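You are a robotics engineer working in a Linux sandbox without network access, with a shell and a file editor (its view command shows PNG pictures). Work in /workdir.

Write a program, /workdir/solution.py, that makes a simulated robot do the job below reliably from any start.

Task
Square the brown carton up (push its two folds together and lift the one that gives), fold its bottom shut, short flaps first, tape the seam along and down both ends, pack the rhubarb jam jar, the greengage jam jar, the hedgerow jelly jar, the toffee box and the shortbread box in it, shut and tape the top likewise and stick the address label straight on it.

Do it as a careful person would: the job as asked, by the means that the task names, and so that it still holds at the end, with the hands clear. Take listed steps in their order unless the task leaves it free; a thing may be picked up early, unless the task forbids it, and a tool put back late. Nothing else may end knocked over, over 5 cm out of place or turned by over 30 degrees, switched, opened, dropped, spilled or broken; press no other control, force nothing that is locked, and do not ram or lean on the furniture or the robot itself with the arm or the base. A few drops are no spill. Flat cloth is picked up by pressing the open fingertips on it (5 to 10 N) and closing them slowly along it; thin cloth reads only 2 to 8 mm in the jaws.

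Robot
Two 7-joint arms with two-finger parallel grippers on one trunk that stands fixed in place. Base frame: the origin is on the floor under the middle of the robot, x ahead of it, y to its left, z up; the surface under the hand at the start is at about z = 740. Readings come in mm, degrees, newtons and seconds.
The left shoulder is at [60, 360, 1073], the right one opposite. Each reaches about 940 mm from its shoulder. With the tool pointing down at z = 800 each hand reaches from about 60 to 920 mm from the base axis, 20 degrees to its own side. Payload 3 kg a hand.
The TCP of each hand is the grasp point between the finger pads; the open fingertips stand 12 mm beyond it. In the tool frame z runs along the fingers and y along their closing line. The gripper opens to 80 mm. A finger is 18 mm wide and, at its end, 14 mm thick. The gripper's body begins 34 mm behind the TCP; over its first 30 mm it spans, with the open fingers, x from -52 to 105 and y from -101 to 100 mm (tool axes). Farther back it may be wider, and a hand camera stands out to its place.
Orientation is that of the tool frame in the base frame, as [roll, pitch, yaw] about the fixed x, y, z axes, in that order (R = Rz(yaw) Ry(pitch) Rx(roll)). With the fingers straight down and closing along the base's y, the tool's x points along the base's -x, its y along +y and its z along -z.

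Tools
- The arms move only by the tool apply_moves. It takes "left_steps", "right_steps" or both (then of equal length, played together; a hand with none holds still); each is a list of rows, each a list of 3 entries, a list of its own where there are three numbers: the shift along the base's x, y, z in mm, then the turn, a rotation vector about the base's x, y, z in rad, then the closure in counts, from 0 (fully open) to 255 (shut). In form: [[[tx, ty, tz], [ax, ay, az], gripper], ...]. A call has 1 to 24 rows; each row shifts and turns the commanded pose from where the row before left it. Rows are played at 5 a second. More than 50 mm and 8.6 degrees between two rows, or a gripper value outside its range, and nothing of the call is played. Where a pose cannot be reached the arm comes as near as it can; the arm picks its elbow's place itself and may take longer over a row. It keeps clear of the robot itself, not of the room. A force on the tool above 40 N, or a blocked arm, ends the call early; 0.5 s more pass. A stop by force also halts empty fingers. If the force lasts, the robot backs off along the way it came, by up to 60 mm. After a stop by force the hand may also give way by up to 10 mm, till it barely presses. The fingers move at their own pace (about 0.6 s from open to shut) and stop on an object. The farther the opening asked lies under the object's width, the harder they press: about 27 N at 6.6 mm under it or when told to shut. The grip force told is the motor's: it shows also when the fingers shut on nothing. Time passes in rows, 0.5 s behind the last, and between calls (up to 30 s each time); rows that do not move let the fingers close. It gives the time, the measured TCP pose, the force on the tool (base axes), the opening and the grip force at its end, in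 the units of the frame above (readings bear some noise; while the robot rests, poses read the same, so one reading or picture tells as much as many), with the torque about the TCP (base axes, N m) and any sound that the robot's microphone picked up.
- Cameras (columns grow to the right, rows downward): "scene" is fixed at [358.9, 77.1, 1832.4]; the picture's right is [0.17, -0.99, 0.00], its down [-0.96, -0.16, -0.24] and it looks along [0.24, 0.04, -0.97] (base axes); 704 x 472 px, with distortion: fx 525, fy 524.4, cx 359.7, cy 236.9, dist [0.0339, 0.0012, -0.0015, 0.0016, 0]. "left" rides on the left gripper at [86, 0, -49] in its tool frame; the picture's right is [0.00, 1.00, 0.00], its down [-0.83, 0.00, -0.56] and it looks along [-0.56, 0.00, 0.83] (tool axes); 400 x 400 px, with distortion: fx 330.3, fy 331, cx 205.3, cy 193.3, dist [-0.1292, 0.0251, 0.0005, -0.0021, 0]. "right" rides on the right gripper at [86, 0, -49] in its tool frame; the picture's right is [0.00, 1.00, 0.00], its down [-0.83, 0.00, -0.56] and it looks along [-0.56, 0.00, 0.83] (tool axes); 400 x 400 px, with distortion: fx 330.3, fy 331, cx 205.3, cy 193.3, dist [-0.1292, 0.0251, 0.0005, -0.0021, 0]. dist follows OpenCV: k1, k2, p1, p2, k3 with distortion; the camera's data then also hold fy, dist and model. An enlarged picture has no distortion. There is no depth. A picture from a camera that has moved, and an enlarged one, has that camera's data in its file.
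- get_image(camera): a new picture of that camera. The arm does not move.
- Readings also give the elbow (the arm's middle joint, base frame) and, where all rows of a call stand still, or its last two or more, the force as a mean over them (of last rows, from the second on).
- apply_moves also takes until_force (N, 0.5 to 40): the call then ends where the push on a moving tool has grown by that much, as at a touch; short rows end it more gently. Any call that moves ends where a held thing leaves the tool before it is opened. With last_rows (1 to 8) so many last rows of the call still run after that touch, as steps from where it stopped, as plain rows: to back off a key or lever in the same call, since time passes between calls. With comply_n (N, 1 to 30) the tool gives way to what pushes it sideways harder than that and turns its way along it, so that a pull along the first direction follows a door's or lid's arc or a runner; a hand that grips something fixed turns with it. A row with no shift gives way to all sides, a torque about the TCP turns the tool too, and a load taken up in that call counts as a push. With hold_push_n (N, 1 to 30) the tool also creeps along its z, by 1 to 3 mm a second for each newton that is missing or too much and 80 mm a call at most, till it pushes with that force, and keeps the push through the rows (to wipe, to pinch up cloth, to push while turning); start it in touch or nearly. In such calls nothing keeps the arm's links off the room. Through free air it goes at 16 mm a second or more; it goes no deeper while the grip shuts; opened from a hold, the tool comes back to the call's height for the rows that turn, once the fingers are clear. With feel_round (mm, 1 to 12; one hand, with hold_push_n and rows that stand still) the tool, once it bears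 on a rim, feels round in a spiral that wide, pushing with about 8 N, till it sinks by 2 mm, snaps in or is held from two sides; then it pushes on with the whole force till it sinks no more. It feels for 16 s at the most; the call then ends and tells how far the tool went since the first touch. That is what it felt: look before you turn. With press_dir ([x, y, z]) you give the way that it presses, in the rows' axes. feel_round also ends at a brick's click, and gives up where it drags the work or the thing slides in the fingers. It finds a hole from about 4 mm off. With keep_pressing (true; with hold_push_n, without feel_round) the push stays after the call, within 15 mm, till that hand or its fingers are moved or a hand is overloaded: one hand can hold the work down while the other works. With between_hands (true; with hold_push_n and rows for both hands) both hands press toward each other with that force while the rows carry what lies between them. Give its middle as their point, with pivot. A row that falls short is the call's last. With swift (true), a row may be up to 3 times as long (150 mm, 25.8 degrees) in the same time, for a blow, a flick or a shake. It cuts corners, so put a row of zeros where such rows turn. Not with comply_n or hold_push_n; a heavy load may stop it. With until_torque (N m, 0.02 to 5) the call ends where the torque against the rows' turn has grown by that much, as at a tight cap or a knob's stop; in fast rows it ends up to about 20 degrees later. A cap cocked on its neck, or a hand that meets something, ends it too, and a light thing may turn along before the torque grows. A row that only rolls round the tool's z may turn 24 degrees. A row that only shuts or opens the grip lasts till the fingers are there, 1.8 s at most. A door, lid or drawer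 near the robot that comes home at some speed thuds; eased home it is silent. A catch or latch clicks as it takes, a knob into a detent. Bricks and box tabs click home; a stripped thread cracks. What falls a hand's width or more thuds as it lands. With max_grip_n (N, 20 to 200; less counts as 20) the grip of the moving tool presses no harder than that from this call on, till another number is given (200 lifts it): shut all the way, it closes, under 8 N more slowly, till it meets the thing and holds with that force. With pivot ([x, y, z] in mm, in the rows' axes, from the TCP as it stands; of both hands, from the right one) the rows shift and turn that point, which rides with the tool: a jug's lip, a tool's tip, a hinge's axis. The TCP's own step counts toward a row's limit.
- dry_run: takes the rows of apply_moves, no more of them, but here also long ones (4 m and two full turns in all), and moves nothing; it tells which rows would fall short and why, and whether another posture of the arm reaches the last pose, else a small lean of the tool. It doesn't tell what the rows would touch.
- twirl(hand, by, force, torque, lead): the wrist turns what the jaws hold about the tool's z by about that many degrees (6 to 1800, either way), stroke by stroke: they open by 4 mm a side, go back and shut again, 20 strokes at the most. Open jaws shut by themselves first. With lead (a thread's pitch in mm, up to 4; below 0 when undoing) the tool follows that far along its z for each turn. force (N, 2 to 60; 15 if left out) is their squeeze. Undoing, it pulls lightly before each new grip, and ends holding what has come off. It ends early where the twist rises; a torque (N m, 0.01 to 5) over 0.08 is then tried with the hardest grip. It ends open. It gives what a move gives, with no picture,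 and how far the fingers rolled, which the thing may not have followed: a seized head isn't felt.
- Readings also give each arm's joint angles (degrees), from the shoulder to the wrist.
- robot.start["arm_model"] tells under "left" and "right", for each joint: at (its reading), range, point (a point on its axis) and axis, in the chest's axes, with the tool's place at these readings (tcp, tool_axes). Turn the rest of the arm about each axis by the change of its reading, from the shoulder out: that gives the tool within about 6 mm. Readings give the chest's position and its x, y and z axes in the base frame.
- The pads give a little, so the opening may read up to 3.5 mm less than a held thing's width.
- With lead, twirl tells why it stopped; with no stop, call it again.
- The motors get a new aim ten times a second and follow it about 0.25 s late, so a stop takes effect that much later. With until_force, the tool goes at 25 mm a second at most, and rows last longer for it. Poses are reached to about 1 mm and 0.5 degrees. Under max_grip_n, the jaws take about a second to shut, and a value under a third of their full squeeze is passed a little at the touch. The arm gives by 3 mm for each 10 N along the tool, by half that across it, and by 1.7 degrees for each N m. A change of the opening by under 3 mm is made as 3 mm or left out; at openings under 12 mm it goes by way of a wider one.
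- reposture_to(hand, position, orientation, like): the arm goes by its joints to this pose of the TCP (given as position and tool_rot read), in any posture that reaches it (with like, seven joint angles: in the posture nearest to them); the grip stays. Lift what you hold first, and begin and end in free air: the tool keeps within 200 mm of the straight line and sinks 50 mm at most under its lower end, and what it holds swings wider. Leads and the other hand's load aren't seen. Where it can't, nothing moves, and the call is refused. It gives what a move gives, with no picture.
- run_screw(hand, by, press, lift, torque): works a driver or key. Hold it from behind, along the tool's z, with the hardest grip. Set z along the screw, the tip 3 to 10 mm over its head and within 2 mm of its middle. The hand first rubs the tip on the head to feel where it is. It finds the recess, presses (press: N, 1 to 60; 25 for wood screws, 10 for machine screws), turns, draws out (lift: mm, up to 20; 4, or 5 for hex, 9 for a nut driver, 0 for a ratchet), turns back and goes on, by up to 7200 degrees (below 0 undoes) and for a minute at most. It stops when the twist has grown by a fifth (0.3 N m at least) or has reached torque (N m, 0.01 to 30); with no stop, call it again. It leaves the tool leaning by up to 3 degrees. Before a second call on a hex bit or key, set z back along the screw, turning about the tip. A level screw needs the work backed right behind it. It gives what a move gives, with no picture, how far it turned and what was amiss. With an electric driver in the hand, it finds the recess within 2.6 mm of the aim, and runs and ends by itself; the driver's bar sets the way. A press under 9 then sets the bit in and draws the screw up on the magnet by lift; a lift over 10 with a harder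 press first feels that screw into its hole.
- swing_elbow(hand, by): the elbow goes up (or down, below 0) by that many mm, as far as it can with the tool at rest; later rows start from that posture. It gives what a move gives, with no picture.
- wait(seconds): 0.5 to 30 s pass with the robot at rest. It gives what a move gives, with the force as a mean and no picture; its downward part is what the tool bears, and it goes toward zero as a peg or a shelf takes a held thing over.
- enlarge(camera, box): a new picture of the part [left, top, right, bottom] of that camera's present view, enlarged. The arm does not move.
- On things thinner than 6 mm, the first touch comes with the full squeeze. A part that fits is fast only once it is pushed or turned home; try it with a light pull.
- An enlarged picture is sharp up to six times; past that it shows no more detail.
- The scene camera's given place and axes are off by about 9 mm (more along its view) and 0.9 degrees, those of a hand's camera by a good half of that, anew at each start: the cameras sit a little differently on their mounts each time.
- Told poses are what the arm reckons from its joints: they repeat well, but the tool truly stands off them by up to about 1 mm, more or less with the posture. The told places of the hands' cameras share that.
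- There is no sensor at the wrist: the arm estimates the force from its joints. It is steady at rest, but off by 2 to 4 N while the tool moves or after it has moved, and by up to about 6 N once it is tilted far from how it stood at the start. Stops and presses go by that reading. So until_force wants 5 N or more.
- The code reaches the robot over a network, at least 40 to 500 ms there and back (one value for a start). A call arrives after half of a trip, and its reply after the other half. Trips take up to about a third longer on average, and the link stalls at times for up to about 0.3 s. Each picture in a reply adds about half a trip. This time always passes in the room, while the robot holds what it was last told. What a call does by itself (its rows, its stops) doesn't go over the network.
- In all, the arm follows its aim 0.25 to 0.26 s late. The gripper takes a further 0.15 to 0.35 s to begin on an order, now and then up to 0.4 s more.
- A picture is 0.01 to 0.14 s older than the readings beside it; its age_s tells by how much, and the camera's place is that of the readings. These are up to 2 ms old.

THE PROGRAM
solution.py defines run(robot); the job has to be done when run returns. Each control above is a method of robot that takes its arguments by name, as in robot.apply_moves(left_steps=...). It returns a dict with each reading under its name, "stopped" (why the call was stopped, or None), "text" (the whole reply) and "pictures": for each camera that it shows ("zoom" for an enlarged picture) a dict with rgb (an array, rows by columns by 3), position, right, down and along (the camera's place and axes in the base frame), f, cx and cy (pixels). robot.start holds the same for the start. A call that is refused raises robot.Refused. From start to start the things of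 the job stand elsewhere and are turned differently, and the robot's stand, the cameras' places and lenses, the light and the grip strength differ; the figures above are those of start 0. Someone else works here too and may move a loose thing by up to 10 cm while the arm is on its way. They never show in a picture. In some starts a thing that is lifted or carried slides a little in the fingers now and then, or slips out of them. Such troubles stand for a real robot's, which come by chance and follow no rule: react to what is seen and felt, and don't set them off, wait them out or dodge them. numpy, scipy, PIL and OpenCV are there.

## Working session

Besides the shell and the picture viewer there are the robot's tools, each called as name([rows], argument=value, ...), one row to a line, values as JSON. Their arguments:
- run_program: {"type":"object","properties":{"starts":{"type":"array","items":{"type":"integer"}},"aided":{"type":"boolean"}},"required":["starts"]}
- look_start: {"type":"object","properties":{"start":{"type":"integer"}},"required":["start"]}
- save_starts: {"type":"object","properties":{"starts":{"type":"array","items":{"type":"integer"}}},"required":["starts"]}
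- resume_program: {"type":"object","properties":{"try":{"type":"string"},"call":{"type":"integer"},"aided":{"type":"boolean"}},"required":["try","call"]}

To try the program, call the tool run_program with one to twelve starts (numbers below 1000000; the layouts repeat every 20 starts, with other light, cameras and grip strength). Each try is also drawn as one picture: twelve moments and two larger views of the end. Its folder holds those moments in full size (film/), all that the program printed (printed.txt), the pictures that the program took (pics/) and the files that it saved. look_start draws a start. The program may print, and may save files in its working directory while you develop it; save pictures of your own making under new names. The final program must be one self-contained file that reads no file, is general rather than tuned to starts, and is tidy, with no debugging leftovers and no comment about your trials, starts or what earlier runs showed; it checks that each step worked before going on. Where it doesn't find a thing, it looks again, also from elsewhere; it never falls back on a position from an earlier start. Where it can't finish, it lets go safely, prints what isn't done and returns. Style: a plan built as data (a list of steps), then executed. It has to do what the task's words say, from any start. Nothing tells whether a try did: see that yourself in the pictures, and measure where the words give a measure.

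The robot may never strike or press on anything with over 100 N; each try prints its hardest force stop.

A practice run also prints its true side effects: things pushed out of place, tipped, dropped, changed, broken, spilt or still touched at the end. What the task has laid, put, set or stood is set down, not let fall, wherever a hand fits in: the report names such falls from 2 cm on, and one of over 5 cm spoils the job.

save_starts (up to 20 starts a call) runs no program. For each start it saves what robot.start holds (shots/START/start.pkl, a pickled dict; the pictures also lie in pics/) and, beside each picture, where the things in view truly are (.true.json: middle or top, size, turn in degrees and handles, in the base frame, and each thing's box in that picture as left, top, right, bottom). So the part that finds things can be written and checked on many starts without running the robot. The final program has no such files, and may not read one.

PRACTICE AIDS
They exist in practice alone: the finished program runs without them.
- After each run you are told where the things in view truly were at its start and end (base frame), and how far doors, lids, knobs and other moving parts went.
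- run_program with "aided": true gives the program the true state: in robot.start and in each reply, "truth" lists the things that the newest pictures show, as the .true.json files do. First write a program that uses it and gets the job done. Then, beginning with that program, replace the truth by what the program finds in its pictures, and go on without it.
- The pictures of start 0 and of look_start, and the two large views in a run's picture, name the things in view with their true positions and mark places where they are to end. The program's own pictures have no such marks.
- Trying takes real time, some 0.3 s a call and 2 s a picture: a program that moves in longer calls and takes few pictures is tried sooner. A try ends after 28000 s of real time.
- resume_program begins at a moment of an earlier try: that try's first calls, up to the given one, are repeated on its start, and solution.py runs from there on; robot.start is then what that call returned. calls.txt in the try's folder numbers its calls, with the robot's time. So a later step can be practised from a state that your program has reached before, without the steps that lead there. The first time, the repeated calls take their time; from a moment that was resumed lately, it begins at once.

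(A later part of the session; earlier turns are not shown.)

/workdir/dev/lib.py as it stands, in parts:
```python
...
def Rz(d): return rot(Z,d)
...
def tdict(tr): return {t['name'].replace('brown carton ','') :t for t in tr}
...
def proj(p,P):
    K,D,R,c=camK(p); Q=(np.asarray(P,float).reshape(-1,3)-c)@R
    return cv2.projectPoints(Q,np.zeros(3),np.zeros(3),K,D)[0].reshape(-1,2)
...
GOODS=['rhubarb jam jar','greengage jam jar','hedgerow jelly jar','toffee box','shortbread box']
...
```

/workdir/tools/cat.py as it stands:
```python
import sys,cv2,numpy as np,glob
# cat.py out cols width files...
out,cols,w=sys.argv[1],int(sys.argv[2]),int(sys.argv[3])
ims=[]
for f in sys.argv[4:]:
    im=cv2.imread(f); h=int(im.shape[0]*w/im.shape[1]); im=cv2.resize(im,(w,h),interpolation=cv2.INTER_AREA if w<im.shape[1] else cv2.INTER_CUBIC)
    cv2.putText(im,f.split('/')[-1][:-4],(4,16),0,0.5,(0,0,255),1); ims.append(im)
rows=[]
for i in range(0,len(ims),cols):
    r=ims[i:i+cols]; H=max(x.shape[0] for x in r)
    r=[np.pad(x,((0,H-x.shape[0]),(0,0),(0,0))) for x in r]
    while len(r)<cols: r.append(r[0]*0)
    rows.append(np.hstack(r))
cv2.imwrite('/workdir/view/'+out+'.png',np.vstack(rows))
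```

View /workdir/view/a.png

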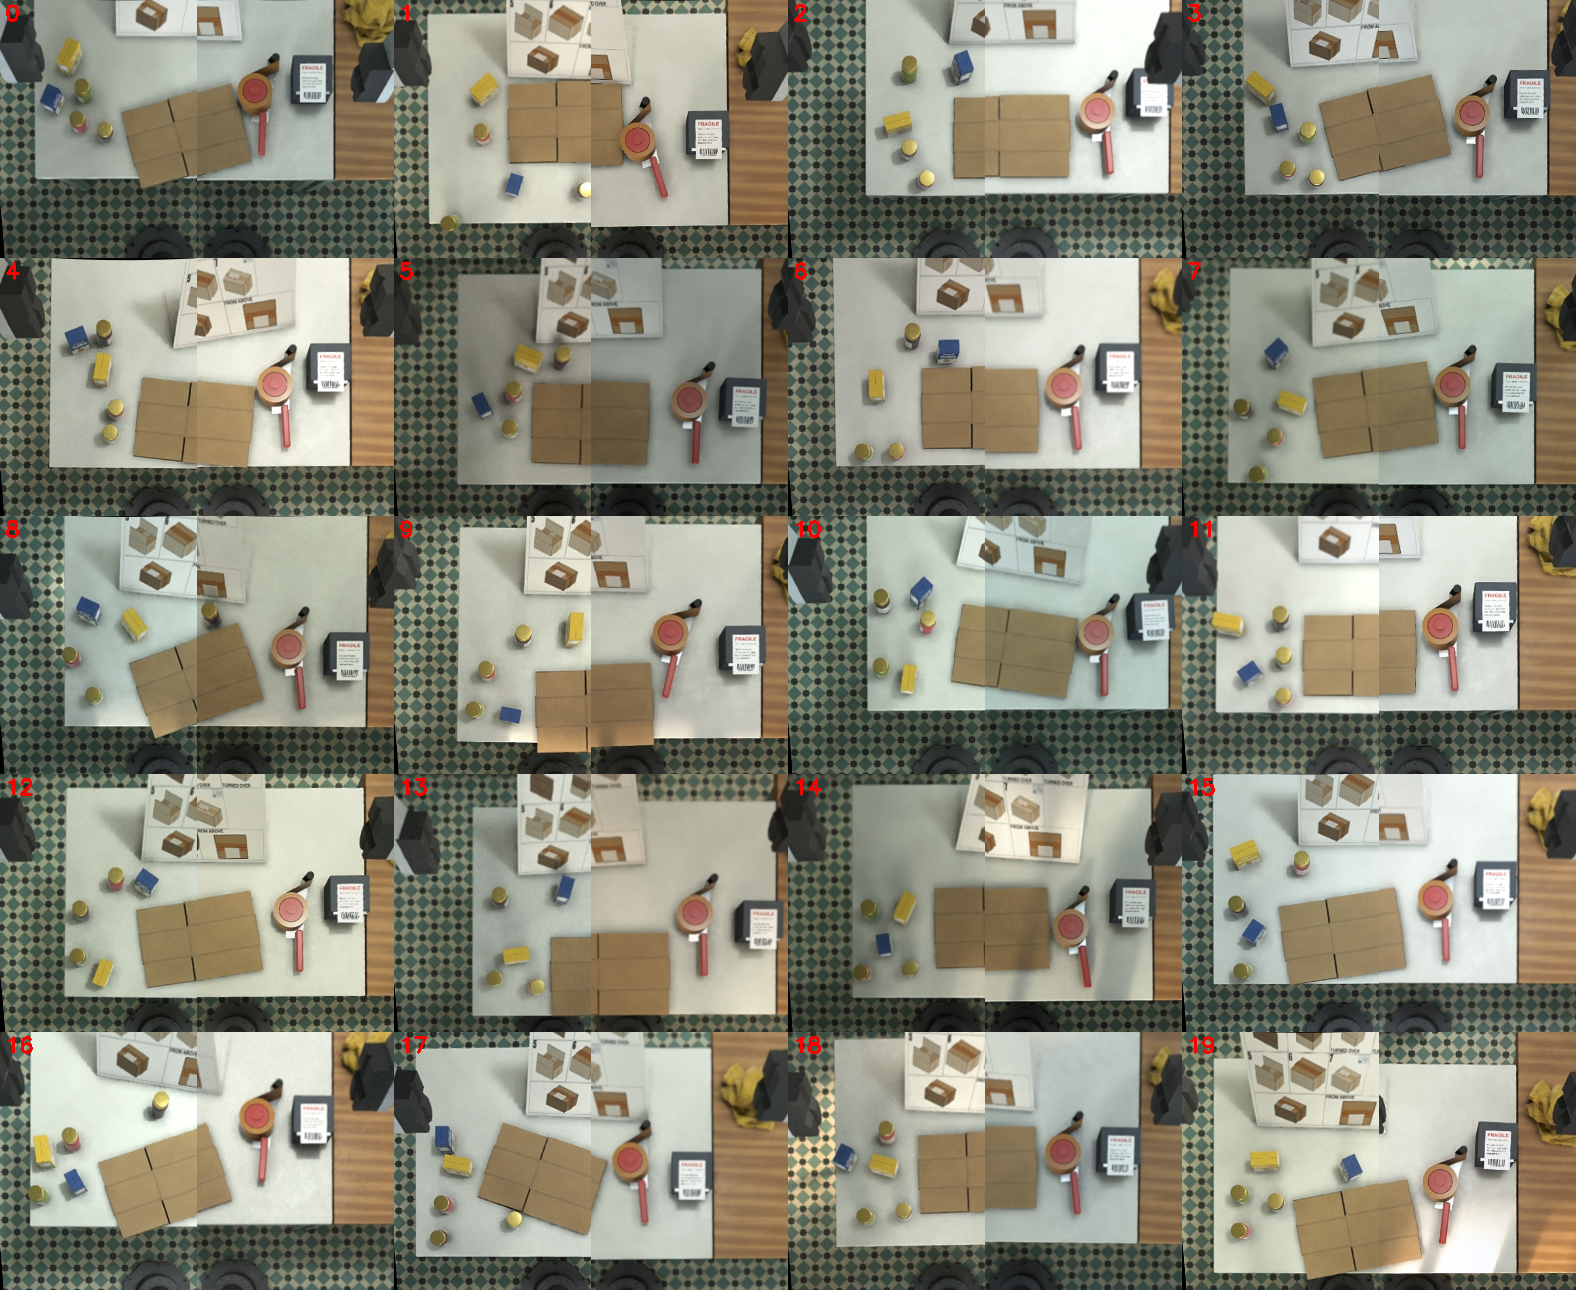

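```bash
cd /workdir
cat > /tmp/c.py <<'EOF'
import sys; sys.path.insert(0,'/workdir/dev')
from lib import *
np.set_printoptions(precision=2,suppress=True)
import collections
S=collections.defaultdict(list)
def wb(rgb):
    g=cv2.GaussianBlur(rgb.astype(np.float32),(0,0),1.5); lum=g.min(2)
    rough=cv2.dilate(lum,np.ones((9,9)))-cv2.erode(lum,np.ones((9,9)))
    m=(rough<.1*lum)&(lum>np.percentile(lum,70))
    m2=m&(g.max(2)<245)
    c=np.median(g[m2 if m2.sum()>2000 else m],axis=0); return c/c.mean()
rs=np.random.RandomState(0)
for s in range(20):
    D=lambda n:pickle.load(open(f'/workdir/data/{s}/{n}.pkl','rb'))
    T=D('truth0')
    W={h:wb(D(f'survey_{h}0')[0]['rgb']) for h in('left','right')}
    for n in ['survey_left0','survey_left1','survey_right0','survey_right1','cal_left0','cal_left1','cal_right0','cal_right1','good_rhub','good_gree','good_hedg','good_toff','good_shor','gun1','label0']:
        try: p,tt,_=D(n)
        except: continue
        h='right' if 'right' in n or n in('gun1','label0') else 'left'
        im=cv2.GaussianBlur(p['rgb'].astype(np.float32),(0,0),.8)/W[h]; T.update(tdict(tt))
        def add(k,P):
            uv=proj(p,P); ok=(uv>5).all(1)&(uv[:,0]<395)&(uv[:,1]<270)
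            c=im[uv[ok,1].astype(int),uv[ok,0].astype(int)]+4
            if len(c): S[k].append(np.c_[np.log(c[:,0]/c[:,1]),np.log(c[:,1]/c[:,2]),c.mean(1)])
        def pts(t,a,b,z,off=(0,0)): return np.array(t['centre'])*[1,1,0]+[0,0,z]+(np.c_[rs.uniform(-a,a,20)+off[0],rs.uniform(-b,b,20)+off[1],np.zeros(20)])@Rz(t['yaw']).T
        add('carton',pts(T['brown carton'],160,100,750,(80,0)))
        for g in GOODS[:3]: add('lid',pts(T[g],8,8,802))
        add('toffee',pts(T[GOODS[3]],15,6,800)); add('short',pts(T[GOODS[4]],25,6,795))
        if 'red tape gun' in T:
            add('hub',pts(T['red tape gun'],12,12,798,(38,11))); 
            if 'survey' not in n: add('roll',pts(T['red tape gun'],5,2,795,(38,57)))
            add('table',pts(T['red tape gun'],20,15,740,(-100,-70)))
        add('feeder',pts(T['address label'],20,4,815,(0,73)))
for k,v in S.items():
    v=np.vstack(v); print(k.ljust(8),len(v),*[np.percentile(v[:,i],[1,5,50,95,99]) for i in range(3)])
EOF
python3 /tmp/c.py; python3 - <<'EOF'
import pickle,numpy as np
for s in range(20):
    T=pickle.load(open(f'/workdir/data/{s}/truth0.pkl','rb')); t=T.get('carton leaflet'); print(s,t and (t['centre'],t['yaw'],t['size'],t['tilt']),end='; ')
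EOF
cd data/7; python3 /workdir/tools/cat.py a 3 500 survey_left1.png survey_right1.png ../4/survey_left1.png
```

```text
carton   2772 [0.17 0.17 0.19 0.22 0.23] [0.24 0.25 0.27 0.3  0.31] [ 74.5   87.01 116.03 141.2  149.5 ]
lid      3643 [0.01 0.03 0.12 0.14 0.15] [-0.08 -0.05  0.55  0.61  0.63] [ 56.16  66.53 103.32 249.66 258.81]
toffee   1302 [-0.36 -0.33 -0.29 -0.24 -0.21] [-0.5  -0.49 -0.46 -0.42 -0.39] [ 44.54  50.67  78.84 100.86 109.46]
short    1260 [0.15 0.16 0.17 0.19 0.2 ] [0.72 0.79 0.88 0.96 0.99] [ 84.38  95.55 130.37 158.49 166.37]
table    1101 [-0.02 -0.01  0.    0.03  0.06] [-0.03 -0.01 -0.    0.04  0.05] [105.51 116.91 171.75 243.15 253.46]
hub      985 [0.37 0.42 0.71 0.97 1.17] [-0.07 -0.06 -0.    0.06  0.09] [ 55.88  73.01 110.61 166.94 176.8 ]
feeder   905 [-0.12 -0.09 -0.07 -0.04 -0.02] [-0.14 -0.12 -0.1  -0.07 -0.04] [ 57.61  63.57  83.1  109.31 137.32]
roll     731 [0.   0.24 0.37 0.42 0.83] [-0.01  0.13  0.54  0.8   0.82] [ 61.92  73.78 103.89 140.7  229.45]
0 None; 1 ([882.0, 63.0, 873.0], -93.0, [420.0, 193.0, 265.0], 0); 2 None; 3 None; 4 ([881.0, -103.0, 873.0], -81.0, [420.0, 193.0, 265.0], 0); 5 None; 6 None; 7 ([870.0, 25.0, 873.0], -83.0, [420.0, 193.0, 265.0], 0); 8 None; 9 ([883.0, 21.0, 873.0], -91.0, [420.0, 193.0, 265.0], 0); 10 None; 11 None; 12 None; 13 ([835.0, 37.0, 873.0], -87.0, [420.0, 193.0, 265.0], 0); 14 None; 15 ([913.0, 50.0, 873.0], -90.0, [420.0, 193.0, 265.0], 0); 16 None; 17 ([867.0, 10.0, 873.0], -92.0, [420.0, 193.0, 265.0], 0); 18 None; 19 ([827.0, 187.0, 873.0], -92.0, [420.0, 193.0, 265.0], 0); [ WARN:0@0.025] global loadsave.cpp:275 findDecoder imread_('../4/survey_left1.png'): can't open/read file: check file path/integrity
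Traceback (most recent call last):
  File "/workdir/tools/cat.py", line 6, in <module>
    im=cv2.imread(f); h=int(im.shape[0]*w/im.shape[1]); im=cv2.resize(im,(w,h),interpolation=cv2.INTER_AREA if w<im.shape[1] else cv2.INTER_CUBIC)
                            ^^^^^^^^
AttributeError: 'NoneType' object has no attribute 'shape'
```

View /workdir/view/a.png

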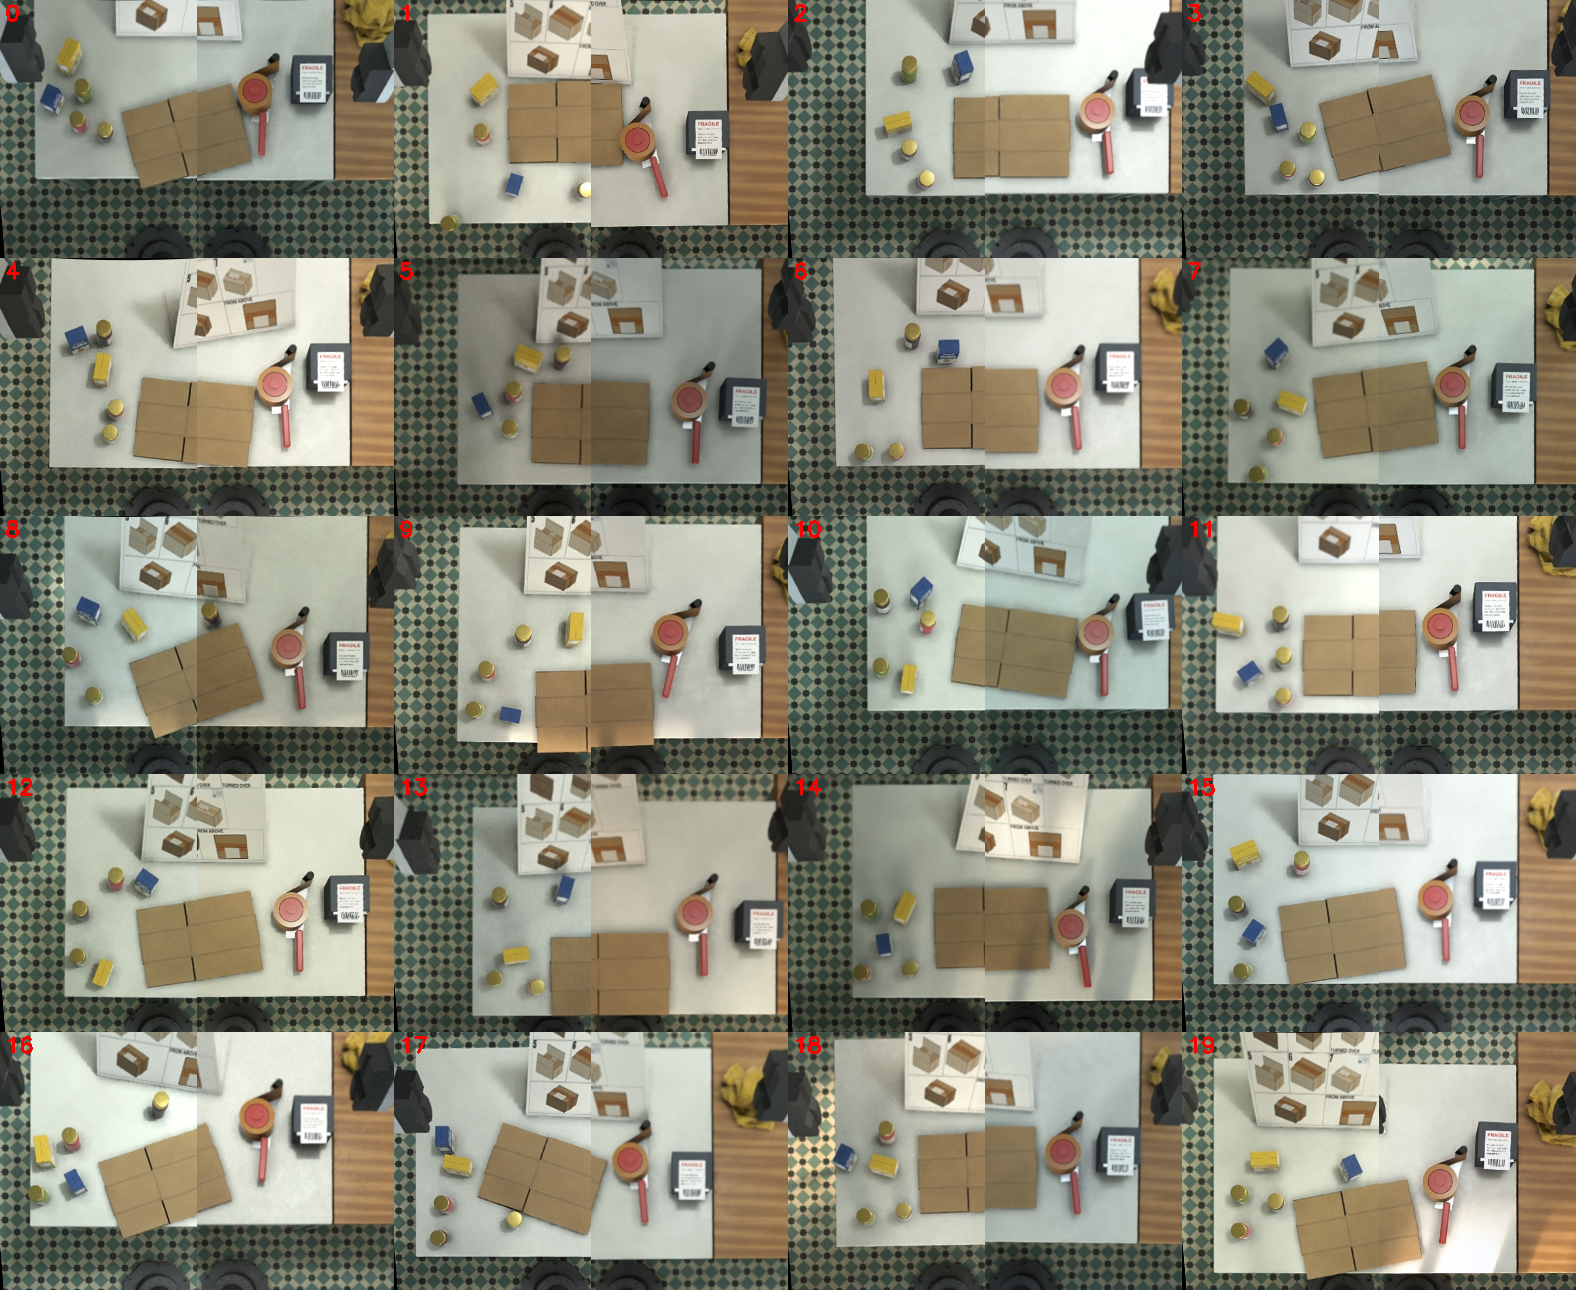

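```bash
cd /workdir; cat > /tmp/l.py <<'EOF'
import sys; sys.path.insert(0,'/workdir/dev')
from lib import *
def sheet(p,t,slope,res=2):
    Q=Rz(t['yaw']+90); o=np.array(t['centre'])*[1,1,0]+[0,0,740]+Q@[-96,0,0]
    S,W=np.meshgrid(np.arange(320,-30,-res),np.arange(240,-240,-res),indexing='ij'); a=np.radians(slope)
    P=o+np.c_[S.ravel()*np.cos(a),W.ravel(),S.ravel()*np.sin(a)]@Q.T
    uv=proj(p,P).astype(np.float32).reshape(S.shape+(2,)); return cv2.remap(p['rgb'],uv[...,0],uv[...,1],cv2.INTER_LINEAR)
rows=[]
for s in (13,9):
    t=pickle.load(open(f'data/{s}/truth0.pkl','rb'))['carton leaflet']; L=[pickle.load(open(f'data/{s}/survey_{h}1.pkl','rb'))[0] for h in('left','right')]
    rows.append(np.hstack([((sheet(L[0],t,sl).astype(int)+sheet(L[1],t,sl))//2).astype(np.uint8) for sl in(55,60,65,70)]))
cv2.imwrite('view/b.png',np.vstack(rows)[:,:,::-1])
EOF
python3 /tmp/l.py
```

```text
(no output)
```

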